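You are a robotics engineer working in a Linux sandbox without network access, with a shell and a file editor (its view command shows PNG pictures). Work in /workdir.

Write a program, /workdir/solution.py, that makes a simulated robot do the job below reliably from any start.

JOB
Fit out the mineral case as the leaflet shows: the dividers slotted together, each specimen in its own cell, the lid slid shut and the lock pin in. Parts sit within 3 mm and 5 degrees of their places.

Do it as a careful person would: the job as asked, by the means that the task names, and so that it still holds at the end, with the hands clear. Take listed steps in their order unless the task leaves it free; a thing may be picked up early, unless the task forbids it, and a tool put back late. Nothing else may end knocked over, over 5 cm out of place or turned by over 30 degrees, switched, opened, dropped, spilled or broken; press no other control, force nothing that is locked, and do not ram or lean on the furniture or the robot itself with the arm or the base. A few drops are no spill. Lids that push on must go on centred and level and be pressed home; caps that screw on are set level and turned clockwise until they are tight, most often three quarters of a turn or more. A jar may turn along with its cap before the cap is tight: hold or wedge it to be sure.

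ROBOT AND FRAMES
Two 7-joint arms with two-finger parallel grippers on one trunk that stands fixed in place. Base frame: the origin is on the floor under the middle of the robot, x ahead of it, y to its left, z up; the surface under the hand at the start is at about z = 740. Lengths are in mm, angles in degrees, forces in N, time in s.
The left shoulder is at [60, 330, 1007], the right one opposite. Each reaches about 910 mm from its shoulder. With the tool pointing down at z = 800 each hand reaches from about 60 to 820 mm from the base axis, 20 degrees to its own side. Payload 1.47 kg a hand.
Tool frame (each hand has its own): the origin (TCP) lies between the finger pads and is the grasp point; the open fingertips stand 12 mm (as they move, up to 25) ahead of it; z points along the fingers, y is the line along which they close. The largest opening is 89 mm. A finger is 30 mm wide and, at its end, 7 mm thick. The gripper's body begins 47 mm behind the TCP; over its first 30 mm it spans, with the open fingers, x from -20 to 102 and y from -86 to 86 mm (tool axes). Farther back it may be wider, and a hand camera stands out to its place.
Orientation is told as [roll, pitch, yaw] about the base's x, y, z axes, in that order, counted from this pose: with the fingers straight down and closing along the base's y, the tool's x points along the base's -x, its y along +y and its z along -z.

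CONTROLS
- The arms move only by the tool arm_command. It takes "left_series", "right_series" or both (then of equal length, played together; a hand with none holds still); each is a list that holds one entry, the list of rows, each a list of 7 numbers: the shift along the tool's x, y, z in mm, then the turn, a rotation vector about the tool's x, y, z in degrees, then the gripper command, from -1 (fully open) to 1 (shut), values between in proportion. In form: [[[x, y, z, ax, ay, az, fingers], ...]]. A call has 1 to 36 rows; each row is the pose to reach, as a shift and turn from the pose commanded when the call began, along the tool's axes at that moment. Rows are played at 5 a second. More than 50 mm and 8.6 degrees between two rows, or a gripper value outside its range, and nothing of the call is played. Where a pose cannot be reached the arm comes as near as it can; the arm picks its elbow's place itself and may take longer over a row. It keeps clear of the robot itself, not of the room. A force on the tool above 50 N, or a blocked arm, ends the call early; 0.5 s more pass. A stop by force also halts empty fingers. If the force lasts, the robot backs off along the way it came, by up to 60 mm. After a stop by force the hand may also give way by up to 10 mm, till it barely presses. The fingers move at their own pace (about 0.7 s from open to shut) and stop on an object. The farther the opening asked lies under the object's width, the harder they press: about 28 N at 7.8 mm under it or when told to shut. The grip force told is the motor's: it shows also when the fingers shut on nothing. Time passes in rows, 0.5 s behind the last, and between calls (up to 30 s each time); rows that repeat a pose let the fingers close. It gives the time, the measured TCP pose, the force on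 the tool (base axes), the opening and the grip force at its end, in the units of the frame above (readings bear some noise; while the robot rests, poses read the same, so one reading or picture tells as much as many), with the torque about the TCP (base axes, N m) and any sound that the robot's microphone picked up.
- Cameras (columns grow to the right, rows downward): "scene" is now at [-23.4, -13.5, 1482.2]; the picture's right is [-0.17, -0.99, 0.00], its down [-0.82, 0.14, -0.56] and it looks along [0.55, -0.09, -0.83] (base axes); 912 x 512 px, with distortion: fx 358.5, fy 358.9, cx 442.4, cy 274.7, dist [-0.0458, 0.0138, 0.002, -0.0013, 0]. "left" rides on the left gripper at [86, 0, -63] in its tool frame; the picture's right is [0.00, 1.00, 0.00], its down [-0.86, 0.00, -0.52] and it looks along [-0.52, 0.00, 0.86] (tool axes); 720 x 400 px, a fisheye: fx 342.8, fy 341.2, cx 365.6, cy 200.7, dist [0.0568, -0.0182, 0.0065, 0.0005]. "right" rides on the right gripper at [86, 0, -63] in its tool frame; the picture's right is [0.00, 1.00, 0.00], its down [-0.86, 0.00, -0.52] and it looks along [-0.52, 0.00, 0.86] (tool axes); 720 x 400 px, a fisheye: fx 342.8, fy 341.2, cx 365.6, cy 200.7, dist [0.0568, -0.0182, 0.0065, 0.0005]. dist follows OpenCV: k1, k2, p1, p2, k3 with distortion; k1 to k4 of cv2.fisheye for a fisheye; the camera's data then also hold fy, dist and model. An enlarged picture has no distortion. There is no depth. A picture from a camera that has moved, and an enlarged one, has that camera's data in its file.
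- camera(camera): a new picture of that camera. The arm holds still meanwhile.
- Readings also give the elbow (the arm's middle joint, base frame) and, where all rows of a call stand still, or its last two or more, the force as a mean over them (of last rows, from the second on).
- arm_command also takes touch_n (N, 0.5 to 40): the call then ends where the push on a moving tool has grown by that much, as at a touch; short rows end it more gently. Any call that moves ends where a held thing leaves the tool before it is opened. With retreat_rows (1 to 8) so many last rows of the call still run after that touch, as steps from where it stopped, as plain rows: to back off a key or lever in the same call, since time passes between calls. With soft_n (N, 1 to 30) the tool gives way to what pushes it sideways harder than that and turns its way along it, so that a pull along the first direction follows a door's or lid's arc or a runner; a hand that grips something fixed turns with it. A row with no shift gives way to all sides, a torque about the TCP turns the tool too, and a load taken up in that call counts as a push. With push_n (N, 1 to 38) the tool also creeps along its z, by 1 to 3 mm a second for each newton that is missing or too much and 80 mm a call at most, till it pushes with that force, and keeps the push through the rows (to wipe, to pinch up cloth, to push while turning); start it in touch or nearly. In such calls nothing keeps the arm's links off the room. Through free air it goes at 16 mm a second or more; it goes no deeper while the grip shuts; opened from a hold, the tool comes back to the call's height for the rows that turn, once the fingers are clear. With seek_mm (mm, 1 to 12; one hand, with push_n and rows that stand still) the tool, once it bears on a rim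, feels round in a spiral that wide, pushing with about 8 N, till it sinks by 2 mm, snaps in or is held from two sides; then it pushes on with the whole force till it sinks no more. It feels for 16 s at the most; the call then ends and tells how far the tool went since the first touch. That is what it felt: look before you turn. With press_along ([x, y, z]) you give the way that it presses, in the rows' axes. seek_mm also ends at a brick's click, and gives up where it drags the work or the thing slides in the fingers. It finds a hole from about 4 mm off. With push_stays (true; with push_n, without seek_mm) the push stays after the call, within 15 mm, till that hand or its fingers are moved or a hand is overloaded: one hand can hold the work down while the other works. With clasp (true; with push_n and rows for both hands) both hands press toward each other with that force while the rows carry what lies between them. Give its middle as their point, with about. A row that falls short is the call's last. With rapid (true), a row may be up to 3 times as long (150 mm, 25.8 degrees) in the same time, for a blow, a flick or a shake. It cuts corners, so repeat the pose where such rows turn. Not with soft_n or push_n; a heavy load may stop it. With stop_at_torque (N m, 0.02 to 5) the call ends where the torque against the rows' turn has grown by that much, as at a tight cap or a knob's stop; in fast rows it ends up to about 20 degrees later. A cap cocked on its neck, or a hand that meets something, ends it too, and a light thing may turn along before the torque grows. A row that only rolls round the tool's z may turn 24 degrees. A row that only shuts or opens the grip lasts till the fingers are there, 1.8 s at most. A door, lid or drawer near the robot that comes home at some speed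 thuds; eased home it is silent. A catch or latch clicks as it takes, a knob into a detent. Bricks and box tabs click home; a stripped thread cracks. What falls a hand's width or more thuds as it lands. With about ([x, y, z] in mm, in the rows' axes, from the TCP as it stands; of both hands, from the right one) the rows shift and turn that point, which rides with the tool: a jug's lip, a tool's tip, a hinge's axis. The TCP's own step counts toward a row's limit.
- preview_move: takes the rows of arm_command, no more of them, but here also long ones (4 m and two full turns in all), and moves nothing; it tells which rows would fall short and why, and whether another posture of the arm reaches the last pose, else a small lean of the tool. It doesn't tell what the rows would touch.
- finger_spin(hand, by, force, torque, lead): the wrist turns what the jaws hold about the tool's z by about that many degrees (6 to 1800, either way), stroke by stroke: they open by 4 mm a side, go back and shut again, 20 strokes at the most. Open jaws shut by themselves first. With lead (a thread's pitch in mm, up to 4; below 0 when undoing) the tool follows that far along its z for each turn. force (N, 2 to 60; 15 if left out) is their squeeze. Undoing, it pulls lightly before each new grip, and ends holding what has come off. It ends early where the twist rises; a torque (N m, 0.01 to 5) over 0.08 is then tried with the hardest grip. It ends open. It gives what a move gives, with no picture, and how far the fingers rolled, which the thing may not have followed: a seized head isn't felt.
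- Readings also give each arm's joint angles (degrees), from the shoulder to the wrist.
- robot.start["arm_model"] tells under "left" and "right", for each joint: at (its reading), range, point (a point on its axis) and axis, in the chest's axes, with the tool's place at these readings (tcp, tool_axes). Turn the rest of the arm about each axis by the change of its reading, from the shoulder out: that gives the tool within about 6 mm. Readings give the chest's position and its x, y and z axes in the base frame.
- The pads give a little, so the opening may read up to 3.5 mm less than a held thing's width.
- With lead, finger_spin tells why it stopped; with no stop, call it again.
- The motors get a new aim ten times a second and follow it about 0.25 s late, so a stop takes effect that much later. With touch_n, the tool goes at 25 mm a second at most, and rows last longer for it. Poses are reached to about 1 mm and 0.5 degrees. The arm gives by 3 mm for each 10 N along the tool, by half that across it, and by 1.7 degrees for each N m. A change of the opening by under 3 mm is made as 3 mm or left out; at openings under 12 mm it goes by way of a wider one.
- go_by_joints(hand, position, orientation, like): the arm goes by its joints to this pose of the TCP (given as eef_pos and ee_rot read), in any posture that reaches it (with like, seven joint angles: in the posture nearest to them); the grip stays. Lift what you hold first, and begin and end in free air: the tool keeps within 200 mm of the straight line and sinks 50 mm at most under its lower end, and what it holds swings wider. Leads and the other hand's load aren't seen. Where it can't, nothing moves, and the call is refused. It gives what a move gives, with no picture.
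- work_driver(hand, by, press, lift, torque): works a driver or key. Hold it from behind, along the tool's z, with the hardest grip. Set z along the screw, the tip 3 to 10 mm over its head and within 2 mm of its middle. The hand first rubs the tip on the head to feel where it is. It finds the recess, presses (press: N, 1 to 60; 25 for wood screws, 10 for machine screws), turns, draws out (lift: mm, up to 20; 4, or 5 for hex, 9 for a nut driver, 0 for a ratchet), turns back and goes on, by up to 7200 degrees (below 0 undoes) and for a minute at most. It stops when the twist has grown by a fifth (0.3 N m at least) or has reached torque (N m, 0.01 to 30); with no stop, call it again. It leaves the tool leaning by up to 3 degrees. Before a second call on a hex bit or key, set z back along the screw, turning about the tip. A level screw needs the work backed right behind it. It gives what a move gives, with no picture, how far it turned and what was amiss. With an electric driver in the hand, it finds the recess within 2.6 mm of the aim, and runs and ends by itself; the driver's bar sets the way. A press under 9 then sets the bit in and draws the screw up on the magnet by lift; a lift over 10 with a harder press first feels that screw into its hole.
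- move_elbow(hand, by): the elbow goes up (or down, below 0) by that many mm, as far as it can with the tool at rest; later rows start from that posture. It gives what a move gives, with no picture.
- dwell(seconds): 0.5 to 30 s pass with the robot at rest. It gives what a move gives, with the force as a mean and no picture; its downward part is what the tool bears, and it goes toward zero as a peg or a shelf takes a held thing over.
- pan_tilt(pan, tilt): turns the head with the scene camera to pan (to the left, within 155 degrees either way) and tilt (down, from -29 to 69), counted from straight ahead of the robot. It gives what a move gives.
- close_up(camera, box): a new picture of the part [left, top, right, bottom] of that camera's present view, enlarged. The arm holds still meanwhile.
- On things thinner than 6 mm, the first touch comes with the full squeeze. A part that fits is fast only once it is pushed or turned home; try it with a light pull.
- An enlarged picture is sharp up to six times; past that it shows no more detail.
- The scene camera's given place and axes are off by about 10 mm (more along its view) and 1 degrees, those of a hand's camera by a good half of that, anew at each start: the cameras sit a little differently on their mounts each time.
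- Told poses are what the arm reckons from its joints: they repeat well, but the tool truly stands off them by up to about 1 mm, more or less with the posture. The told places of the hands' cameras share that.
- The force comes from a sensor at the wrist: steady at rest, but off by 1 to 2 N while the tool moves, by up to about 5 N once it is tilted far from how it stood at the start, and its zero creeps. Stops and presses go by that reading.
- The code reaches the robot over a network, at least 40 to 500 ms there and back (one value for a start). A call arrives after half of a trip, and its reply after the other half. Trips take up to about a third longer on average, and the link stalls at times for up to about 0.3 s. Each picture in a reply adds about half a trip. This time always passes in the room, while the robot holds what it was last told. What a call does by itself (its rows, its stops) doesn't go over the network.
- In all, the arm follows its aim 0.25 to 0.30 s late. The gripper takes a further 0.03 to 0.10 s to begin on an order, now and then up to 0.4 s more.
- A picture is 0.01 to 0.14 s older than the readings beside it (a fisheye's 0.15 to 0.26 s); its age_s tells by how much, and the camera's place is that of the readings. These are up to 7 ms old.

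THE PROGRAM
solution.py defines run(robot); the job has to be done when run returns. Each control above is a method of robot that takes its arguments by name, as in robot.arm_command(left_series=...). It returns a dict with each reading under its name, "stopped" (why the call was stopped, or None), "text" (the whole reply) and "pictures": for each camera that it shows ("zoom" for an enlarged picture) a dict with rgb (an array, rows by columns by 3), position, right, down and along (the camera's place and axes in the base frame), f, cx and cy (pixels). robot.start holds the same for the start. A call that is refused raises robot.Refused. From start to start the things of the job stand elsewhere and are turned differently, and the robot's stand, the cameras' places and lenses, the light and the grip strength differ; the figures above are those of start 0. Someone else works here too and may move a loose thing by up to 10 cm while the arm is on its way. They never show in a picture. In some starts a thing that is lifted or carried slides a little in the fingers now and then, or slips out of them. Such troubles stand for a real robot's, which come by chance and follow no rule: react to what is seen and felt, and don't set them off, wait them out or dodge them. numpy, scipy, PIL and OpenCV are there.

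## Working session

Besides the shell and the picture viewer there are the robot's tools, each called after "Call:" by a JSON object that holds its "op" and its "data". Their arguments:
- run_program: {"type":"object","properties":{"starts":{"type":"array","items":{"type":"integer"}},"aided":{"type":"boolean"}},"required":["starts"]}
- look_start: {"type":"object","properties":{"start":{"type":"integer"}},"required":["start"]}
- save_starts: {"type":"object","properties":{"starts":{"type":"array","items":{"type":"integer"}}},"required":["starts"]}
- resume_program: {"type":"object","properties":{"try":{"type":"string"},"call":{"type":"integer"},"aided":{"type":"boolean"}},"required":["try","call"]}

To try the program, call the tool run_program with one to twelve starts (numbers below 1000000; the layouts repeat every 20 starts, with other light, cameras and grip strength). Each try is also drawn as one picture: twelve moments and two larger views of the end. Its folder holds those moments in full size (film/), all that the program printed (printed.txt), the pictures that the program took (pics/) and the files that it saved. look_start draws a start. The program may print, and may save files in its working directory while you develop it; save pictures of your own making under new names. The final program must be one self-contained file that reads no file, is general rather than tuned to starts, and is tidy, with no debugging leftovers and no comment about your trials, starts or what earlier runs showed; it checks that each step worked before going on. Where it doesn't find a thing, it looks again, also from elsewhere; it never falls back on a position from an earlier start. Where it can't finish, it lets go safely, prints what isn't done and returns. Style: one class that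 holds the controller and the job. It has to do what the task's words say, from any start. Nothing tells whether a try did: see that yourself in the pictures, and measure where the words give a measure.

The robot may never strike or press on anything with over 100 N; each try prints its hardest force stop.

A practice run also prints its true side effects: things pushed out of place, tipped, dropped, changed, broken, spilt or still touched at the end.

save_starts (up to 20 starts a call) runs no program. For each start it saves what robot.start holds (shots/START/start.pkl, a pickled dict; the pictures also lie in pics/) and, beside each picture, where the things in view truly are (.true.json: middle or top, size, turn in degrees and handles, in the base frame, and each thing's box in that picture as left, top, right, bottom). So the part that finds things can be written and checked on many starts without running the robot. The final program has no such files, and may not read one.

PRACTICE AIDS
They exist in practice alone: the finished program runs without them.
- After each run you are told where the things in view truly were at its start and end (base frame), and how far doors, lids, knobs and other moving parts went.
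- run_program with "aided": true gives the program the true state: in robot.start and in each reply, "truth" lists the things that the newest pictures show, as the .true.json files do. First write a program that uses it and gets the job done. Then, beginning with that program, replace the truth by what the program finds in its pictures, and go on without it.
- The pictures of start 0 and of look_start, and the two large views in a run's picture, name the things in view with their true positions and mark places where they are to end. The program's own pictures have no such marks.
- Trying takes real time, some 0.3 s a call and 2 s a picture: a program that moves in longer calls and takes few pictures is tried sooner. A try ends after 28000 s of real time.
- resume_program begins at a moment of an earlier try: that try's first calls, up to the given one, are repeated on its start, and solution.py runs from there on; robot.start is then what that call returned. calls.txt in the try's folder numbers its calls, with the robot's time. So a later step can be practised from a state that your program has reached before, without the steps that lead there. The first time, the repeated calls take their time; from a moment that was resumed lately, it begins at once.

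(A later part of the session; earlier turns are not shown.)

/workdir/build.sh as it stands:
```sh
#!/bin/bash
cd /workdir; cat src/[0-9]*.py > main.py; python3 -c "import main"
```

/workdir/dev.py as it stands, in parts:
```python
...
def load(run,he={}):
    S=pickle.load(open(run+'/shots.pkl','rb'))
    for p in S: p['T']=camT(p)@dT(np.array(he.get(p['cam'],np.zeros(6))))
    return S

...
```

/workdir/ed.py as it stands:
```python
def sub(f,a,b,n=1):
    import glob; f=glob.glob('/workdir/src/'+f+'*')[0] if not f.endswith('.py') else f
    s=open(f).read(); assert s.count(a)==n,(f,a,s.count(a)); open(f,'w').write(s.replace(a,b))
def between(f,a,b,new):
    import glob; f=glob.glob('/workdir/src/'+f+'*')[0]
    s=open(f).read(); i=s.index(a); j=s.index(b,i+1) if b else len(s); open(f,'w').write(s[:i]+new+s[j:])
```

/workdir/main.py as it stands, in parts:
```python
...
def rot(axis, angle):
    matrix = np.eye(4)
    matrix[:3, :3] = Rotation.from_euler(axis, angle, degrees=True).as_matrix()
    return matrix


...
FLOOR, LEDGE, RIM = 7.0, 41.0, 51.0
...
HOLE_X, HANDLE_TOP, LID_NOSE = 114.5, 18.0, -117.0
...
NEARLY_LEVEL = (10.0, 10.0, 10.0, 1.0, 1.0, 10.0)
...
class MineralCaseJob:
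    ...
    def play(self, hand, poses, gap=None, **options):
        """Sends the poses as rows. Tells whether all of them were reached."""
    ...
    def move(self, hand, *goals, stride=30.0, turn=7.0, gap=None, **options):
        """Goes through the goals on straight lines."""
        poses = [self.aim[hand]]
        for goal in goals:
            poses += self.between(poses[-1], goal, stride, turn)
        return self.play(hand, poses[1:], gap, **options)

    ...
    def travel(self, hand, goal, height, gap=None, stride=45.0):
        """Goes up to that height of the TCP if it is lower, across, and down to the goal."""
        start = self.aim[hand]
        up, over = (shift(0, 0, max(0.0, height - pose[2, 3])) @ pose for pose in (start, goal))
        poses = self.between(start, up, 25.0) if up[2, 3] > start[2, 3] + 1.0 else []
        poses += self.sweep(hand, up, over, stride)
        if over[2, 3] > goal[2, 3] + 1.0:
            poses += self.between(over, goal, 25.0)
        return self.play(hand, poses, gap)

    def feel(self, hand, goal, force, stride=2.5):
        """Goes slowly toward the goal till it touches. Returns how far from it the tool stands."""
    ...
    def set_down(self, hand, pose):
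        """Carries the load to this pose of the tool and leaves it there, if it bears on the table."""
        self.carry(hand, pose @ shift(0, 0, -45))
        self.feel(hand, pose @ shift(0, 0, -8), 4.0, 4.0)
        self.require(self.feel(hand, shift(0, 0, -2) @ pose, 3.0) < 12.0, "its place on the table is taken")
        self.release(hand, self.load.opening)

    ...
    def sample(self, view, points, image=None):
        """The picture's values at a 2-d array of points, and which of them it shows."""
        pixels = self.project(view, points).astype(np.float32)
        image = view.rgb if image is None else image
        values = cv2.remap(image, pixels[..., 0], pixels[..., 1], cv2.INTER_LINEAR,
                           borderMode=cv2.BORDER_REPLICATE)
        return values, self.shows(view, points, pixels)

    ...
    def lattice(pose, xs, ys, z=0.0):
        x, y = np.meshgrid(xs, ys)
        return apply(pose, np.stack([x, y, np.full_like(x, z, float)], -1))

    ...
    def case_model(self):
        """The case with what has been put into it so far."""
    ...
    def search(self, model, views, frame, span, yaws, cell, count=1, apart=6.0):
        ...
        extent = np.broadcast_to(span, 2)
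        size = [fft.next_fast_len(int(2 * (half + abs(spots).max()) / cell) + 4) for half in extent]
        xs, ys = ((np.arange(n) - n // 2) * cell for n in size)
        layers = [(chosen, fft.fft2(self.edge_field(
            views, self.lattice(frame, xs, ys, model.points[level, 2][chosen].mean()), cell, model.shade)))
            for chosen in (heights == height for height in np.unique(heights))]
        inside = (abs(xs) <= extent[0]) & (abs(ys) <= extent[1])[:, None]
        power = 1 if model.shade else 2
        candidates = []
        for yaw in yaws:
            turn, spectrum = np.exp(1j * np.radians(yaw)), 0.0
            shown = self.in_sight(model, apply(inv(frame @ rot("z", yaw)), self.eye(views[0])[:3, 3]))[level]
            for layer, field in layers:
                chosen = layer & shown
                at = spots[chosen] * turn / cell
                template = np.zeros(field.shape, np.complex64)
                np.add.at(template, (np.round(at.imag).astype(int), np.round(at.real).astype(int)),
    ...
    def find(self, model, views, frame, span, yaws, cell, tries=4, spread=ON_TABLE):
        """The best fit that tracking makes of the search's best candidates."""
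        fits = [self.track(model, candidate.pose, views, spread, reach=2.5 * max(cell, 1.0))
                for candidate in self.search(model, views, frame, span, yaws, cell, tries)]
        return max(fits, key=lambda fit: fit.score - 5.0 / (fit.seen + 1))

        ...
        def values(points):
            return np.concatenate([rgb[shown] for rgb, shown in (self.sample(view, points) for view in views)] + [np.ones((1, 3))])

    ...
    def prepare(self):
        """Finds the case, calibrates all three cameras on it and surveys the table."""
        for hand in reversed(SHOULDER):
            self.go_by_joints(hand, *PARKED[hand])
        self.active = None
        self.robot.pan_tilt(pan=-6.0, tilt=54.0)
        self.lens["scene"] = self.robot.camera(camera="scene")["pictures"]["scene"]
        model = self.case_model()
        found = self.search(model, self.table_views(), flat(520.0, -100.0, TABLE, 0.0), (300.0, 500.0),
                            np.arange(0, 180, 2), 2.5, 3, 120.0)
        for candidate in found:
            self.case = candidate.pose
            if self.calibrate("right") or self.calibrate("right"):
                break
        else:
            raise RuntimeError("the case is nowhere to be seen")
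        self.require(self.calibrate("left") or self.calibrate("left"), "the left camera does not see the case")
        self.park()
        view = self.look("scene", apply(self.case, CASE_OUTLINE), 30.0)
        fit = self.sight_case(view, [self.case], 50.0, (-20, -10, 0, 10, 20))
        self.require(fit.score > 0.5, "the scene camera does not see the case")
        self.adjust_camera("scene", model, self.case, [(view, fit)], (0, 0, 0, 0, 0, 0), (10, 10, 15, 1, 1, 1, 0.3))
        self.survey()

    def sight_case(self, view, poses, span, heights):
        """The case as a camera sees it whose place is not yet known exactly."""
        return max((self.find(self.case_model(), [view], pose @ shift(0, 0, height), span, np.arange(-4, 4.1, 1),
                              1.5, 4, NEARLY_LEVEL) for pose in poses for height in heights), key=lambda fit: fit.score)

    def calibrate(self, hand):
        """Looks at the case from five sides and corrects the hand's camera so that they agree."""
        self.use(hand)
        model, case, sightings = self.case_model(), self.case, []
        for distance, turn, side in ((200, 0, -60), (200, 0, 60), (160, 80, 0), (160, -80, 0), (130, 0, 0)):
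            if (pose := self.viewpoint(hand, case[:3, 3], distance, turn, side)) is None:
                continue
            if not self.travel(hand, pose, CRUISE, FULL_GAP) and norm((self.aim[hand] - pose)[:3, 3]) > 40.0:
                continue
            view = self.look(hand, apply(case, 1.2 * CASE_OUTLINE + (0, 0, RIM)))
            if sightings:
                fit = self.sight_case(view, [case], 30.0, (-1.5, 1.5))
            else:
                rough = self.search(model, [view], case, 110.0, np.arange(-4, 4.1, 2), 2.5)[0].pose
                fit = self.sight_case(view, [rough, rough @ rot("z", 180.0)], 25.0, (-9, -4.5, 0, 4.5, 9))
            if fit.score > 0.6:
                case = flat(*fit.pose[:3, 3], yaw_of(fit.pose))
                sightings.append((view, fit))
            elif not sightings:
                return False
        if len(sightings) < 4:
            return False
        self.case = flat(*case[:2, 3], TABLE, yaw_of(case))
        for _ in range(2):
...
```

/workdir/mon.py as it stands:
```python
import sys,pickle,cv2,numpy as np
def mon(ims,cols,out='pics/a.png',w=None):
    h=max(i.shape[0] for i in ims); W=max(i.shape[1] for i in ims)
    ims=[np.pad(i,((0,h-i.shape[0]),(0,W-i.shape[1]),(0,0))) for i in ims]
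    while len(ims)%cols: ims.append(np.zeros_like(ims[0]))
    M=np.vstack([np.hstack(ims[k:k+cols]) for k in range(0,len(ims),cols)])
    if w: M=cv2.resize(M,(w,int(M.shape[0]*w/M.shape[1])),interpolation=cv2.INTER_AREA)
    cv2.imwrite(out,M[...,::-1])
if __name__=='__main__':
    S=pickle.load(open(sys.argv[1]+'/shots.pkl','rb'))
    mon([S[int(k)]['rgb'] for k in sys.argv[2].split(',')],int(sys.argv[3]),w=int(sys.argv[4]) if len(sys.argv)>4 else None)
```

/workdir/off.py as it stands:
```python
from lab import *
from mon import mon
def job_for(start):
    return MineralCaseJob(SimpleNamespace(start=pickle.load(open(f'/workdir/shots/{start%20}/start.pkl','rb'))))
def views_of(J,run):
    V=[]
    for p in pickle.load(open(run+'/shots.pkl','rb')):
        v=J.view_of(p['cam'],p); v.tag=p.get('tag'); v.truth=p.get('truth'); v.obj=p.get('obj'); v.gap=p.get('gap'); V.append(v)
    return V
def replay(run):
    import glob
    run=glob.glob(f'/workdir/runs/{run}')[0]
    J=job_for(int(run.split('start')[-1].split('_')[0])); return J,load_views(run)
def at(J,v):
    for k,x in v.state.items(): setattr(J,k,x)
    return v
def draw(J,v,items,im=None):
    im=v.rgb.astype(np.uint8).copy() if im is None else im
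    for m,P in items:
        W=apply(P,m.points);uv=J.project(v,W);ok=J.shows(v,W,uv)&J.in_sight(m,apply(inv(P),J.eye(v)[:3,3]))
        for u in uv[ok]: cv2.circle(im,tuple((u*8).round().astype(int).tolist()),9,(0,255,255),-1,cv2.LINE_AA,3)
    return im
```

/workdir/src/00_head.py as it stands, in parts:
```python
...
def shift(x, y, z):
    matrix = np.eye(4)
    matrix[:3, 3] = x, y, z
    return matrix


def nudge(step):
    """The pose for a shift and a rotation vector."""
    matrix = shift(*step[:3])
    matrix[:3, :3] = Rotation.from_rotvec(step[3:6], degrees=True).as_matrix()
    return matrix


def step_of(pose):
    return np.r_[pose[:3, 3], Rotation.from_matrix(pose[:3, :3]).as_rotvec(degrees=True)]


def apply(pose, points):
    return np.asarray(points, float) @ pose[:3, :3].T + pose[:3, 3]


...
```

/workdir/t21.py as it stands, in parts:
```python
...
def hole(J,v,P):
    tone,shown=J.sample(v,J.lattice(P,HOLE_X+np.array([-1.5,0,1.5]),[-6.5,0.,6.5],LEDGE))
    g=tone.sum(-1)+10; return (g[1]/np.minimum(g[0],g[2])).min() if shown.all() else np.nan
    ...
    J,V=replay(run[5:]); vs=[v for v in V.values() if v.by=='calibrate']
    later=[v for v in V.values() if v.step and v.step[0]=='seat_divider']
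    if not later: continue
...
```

View /workdir/pics/a.png

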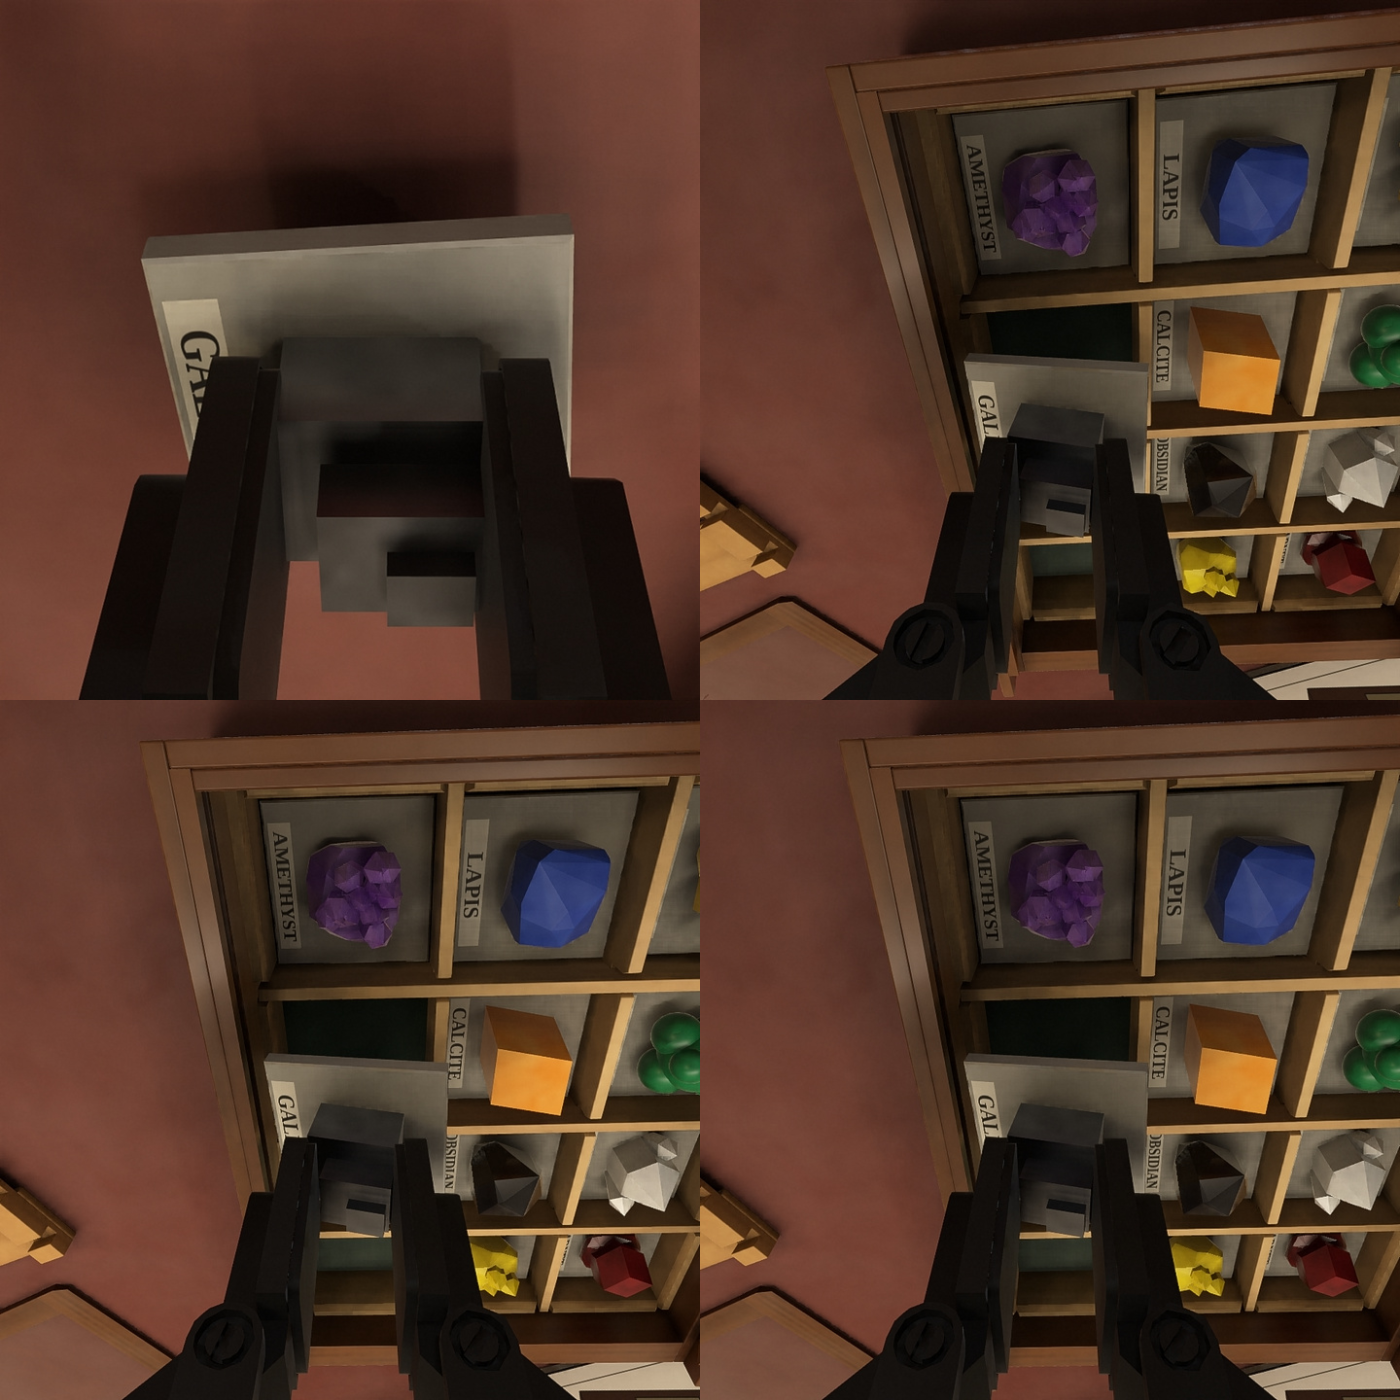

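```bash
cd /workdir; cat > p5.py <<'E'
from ed import *
sub('70','''        for candidate in found:
            self.case = candidate.pose
            if self.calibrate("right") or self.calibrate("right"):
''','''        for self.case in (candidate.pose @ rot("z", turn) for candidate in found for turn in (0, 180, 0, 180)):
            if self.calibrate("right"):
''')
sub('70','''        for self.case in (candidate.pose @ rot("z", turn) for candidate in found for turn in (0, 180, 0, 180)):
''','''        for pose in (candidate.pose @ rot("z", turn) for candidate in found for turn in (180, 0, 180, 0)):
            self.case = pose
''')
sub('70','''self.sight_case(view, [self.case], 50.0, (-20, -10, 0, 10, 20))''','''self.sight_case(view, self.case, 50.0, (-20, -10, 0, 10, 20))''')
between('70','    def sight_case','    def calibrate','''    def sight_case(self, view, pose, span, heights):
        """The case as a camera sees it whose place is not yet known exactly."""
        return max((self.find(self.case_model(), [view], pose @ shift(0, 0, height), span, np.arange(-4, 4.1, 1),
                              1.5, 4, NEARLY_LEVEL) for height in heights), key=lambda fit: fit.score)

    def lacks_hole(self, view, case):
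        """The case's ends are much alike, but only one has the lock's dark hole."""
        rgb, shown = self.sample(view, self.lattice(case, HOLE_X + np.array([-1.5, 0.0, 1.5]), [-6.5, 0.0, 6.5], LEDGE))
        before, middle, after = rgb.sum(-1) + 10.0
        return shown.all() and (middle > 0.72 * np.minimum(before, after)).all()

''')
sub('70','''self.sight_case(view, [case], 30.0, (-1.5, 1.5))''','''self.sight_case(view, case, 30.0, (-1.5, 1.5))''')
sub('70','''self.sight_case(view, [rough, rough @ rot("z", 180.0)], 25.0, (-9, -4.5, 0, 4.5, 9))
            if fit.score > 0.6:''','''self.sight_case(view, rough, 25.0, np.arange(-18.0, 18.1, 4.5))
            if fit.score > 0.6 and not self.lacks_hole(view, fit.pose):''')
sub('25','''< 12.0, "its place on the table is taken"''','''< 20.0, "its place on the table is taken"''')
sub('20','''        return self.play(hand, poses, gap)

    def feel''','''        if self.play(hand, poses, gap):
            return True
        return not self.reading["stopped"] and norm((goal - self.aim[hand])[:3, 3]) < 25.0 and self.move(hand, goal)

    def feel''')
E
python3 p5.py; ./build.sh; grep -E "left the tool|inspect|TROUBLE|feel grasp|=====" runs/022_start39/log.txt | sed -E 's/ q\[[^]]*\]//' | cut -c1-170 | head -24; cat > t22.py <<'E'
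from off import *
J,V=replay('022_start39')
vs=[v for v in V.values() if v.step==('seat_divider',(1,))]
print([(v.n,v.by[:5]) for v in vs][:40])
ins=[v for v in vs if v.by=='inspect']; can=[v for v in vs if v.by=='candidates']
for v in ins[:6]: print(v.n,[(a['centre'],a['yaw'],a.get('size')) for a in v.truth if 'long' in a['name']])
mon([v.rgb.astype(np.uint8) for v in ins[1:5]+can[:1]+[V[max(V)]]],3,w=1500)
E
python3 t22.py
```

```text
   ===== prepare () after call 0 real 0
   ===== seat_divider (0,) after call 56 real 136
   find inspect (412.9 -382.5 748.2 | yaw 87.67 tilt 0.0) moved [-1.9 -3.5  1.2  0.   0.  -0.8] score 1.00/158
   feel grasp left 0.0
   ===== seat_divider (1,) after call 95 real 240
   find inspect (381.9 -381.3 747.6 | yaw 87.40 tilt 0.0) moved [-0.7 -2.4  0.6  0.   0.   0.4] score 0.98/158
   feel grasp left 0.0
#114 t214.6  right=7 -> [397.2, -165.5, 845.4] [0.2, -0.3, -179.2] F[-0.1, -0.1, -0.5]  gap 0.0 STOP stopped in row 5 (right hand): the held thing left the tool; the comm
   TROUBLE it was lost on the way
   find inspect (321.7 -386.9 747.8 | yaw 87.22 tilt 0.0) moved [17.7 -2.7  0.8  0.   0.   0.2] score 0.65/158
   find inspect (323.7 -351.9 747.9 | yaw 87.13 tilt 0.0) moved [-7.2 -3.1  0.9  0.   0.   0.1] score 0.63/158
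   find inspect (293.9 -350.6 747.3 | yaw 87.14 tilt 0.0) moved [-3.  -3.1  0.3  0.   0.   0.1] score 0.63/158
   find inspect (323.5 -351.8 747.6 | yaw 87.18 tilt 0.0) moved [-4.1 -2.7  0.6  0.   0.   0.2] score 0.63/158
   find inspect (293.8 -351.3 753.4 | yaw 87.16 tilt 0.0) moved [ 9.8 -2.2  6.4  0.   0.   0.2] score 0.70/158
   feel grasp left 0.0
#173 t315.6  right=18 touch_n=6.0 -> [400.5, -129.9, 804.3] [0.4, 0.2, -178.7] F[0.0, 0.1, 0.1]  gap 0.0 STOP stopped in row 18 (right hand): the held thing left the tool
   TROUBLE it was lost on the way
   find inspect (323.3 -351.8 747.8 | yaw 87.13 tilt 0.0) moved [-4.2 -2.5  0.8  0.   0.   0.1] score 0.63/158
   find inspect (321.7 -387.0 747.7 | yaw 87.16 tilt 0.0) moved [17.7 -2.8  0.7  0.   0.   0.2] score 0.66/158
   find inspect (351.4 -392.2 747.4 | yaw 87.15 tilt 0.0) moved [13.9 -2.7  0.4  0.   0.   0.2] score 0.65/158
   find inspect (323.4 -351.8 747.8 | yaw 87.15 tilt 0.0) moved [-4.2 -2.6  0.8  0.   0.   0.2] score 0.63/158
   find inspect (321.7 -387.8 748.3 | yaw 87.18 tilt 0.0) moved [16.8 -2.9  1.3  0.   0.   0.2] score 0.66/158
   find inspect (351.2 -395.3 747.8 | yaw 87.18 tilt 0.0) moved [10.8 -2.7  0.8  0.   0.   0.2] score 0.66/158
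   find inspect (258.6 69.2 747.0 | yaw 89.91 tilt 0.0) moved [11.2 -5.1  0.   0.   0.  -0.1] score 0.44/158
[(98, 'inspe'), (105, 'align'), (119, 'table'), (120, 'table'), (121, 'table'), (122, 'table'), (123, 'table'), (124, 'table'), (125, 'map_t'), (126, 'map_t'), (130, 'inspe'), (133, 'inspe'), (136, 'inspe'), (139, 'table'), (140, 'table'), (141, 'table'), (142, 'table'), (143, 'table'), (144, 'table'), (145, 'map_t'), (146, 'map_t'), (150, 'inspe'), (153, 'inspe'), (160, 'align'), (171, 'align'), (179, 'table'), (180, 'table'), (181, 'table'), (182, 'table'), (183, 'table'), (184, 'table'), (185, 'map_t'), (186, 'map_t'), (190, 'inspe'), (193, 'inspe'), (196, 'inspe'), (199, 'table'), (200, 'table'), (201, 'table'), (202, 'table')]
98 [([380.0, -380.0, 757.0], -92.0, [218.0, 4.0, 20.0]), ([367.0, -185.0, 757.0], 1.0, [218.0, 4.0, 20.0])]
130 [([372.0, -244.0, 801.0], 1.0, [218.0, 4.0, 20.0]), ([367.0, -185.0, 757.0], 1.0, [218.0, 4.0, 20.0])]
133 [([372.0, -244.0, 801.0], 1.0, [218.0, 4.0, 20.0]), ([367.0, -185.0, 757.0], 1.0, [218.0, 4.0, 20.0])]
136 [([372.0, -244.0, 801.0], 1.0, [218.0, 4.0, 20.0]), ([367.0, -185.0, 757.0], 1.0, [218.0, 4.0, 20.0])]
150 [([372.0, -244.0, 801.0], 1.0, [218.0, 4.0, 20.0]), ([367.0, -185.0, 757.0], 1.0, [218.0, 4.0, 20.0])]
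153 [([372.0, -244.0, 801.0], 1.0, [218.0, 4.0, 20.0]), ([367.0, -185.0, 757.0], 1.0, [218.0, 4.0, 20.0])]
```

View /workdir/pics/a.png

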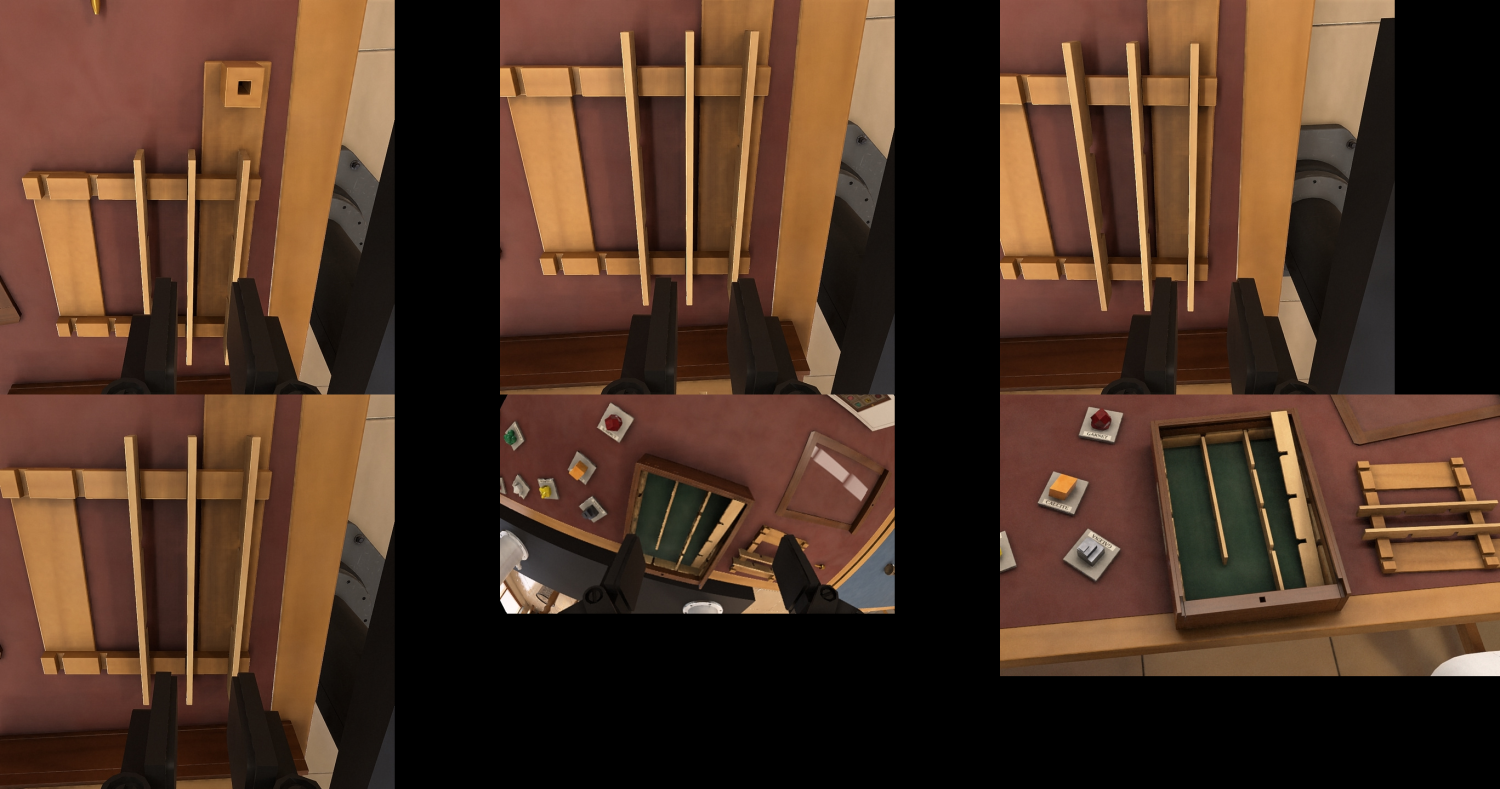

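```bash
cd /workdir
grep -h "find inspect" runs/022*/log.txt runs/021*/log.txt | grep -E "/(158|1[0-9][0-9])$" | awk '{split($NF,a,"/"); print a[2], a[1]}' | sort | awk '{n[$1]++; if(n[$1]<=4 || $2<0.9) s[$1]=s[$1] " " $2} END{for(k in n) if(n[k]>12) print k, n[k], substr(s[k],1,200)}'
cat > ik.py <<'E'
from off import *
from scipy.optimize import least_squares
st=pickle.load(open('shots/0/start.pkl','rb')); 
def fk(h,q):
    m=st['arm_model'][h]; T=np.eye(4); pts=[]
    for j,a in zip(m['joints'],q):
        p=np.array(j['point']); pts.append(apply(T,p)); T=T@shift(*p)@nudge(np.r_[0,0,0,np.array(j['axis'])*(a-j['at'])])@shift(*-p)
    t=shift(*m['tcp']); t[:3,:3]=np.array(m['tool_axes']).T
    return shift(0,0,1007.2)@T@t,np.array(pts)+(0,0,1007.2)
def ik(h,P,q0):
    r=least_squares(lambda q:np.r_[step_of(inv(P)@fk(h,q)[0]),0.02*(q-q0),0.1*q[2]],np.array(q0,float)); return r.x,norm(r.fun[:6])
if __name__=='__main__':
    print(st['arm_model']['left'].keys(),[j['range'] for j in st['arm_model']['left']['joints']]); print(fk('left',HOME['left'][1])[0].round(2))
    for y in(60,140):
      for roll in (0,):
        P=shift(430,y,930)@rot('x',90)@rot('z',roll)
        for q0 in([0,0,0,90,90,90,60],[0,0,0,90,-90,90,-60],[0,0,0,120,60,90,0],[0,0,0,120,-60,90,0]):
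            q,e=ik('left',P,q0); print(y,roll,q.round(),round(e,1),fk('left',q)[1][3].round())
E
python3 ik.py
```

```text
124 80  0.35 0.84 0.85 0.88 0.89 0.89
129 33  0.88 0.88 0.88 0.88
130 207  0.18 0.82 0.84 0.86 0.86 0.87 0.87 0.87 0.88 0.88 0.88 0.88 0.88 0.88 0.88 0.88 0.88 0.88 0.88 0.88 0.88 0.88 0.88 0.88 0.88 0.88 0.88 0.88 0.88 0.88 0.88 0.88 0.88 0.88 0.88 0.88 0.88 0.88 0.88 0.88
152 16  0.00 0.75 0.75 0.75 0.75 0.75
158 103  0.39 0.39 0.44 0.44 0.44 0.63 0.63 0.63 0.63 0.63 0.63 0.63 0.63 0.63 0.63 0.63 0.63 0.63 0.63 0.63 0.63 0.63 0.63 0.63 0.63 0.63 0.65 0.65 0.65 0.65 0.65 0.65 0.65 0.65 0.65 0.65 0.65 0.65 0.65 0.65Traceback (most recent call last):
  File "/workdir/ik.py", line 13, in <module>
    print(st['arm_model']['left'].keys(),[j['range'] for j in st['arm_model']['left']['joints']]); print(fk('left',HOME['left'][1])[0].round(2))
                                                              ~~~~~~~~~~~~~~~~~~~~~~~^^^^^^^^^^
KeyError: 'joints'
```

```bash
cd /workdir; ls; wc -l src/*.py; cat build.sh; cat solution.py
```

```text
__pycache__
ba.py
build.sh
colours.pkl
dev.py
e1.py
e2.py
e3.py
e4.py
e5.py
e6.py
e7.py
e8.py
e9.py
ed.py
f2.py
f3.py
fit.py
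ident.pkl
ik.py
lab.py
lay.py
lg
main.py
mon.py
off.py
p1.py
p2.py
p3.py
p4.py
p5.py
pics
runs
shots
sm
solution.py
src
start0
state.pkl
survey.pkl
t1.py
t10.py
t11.py
t12.py
t13.py
t14.py
t15.py
t16.py
t17.py
t18.py
t19.py
t2.py
t20.py
t21.py
t22.py
t3.py
t4.py
t5.py
t6.py
t7.py
t8.py
t9.py
v.py
xs.py
  159 src/00_head.py
   25 src/10_init.py
   97 src/20_motion.py
   84 src/25_hands.py
  101 src/30_camera.py
   98 src/40_models.py
  152 src/50_fit.py
  213 src/60_table.py
  185 src/70_case.py
  344 src/80_job.py
 1458 total
#!/bin/bash
cd /workdir; cat src/[0-9]*.py > main.py; python3 -c "import main"
import sys; sys.path.insert(0,'/workdir')
from lab import Lab
def run(robot): Lab(robot).run()
```

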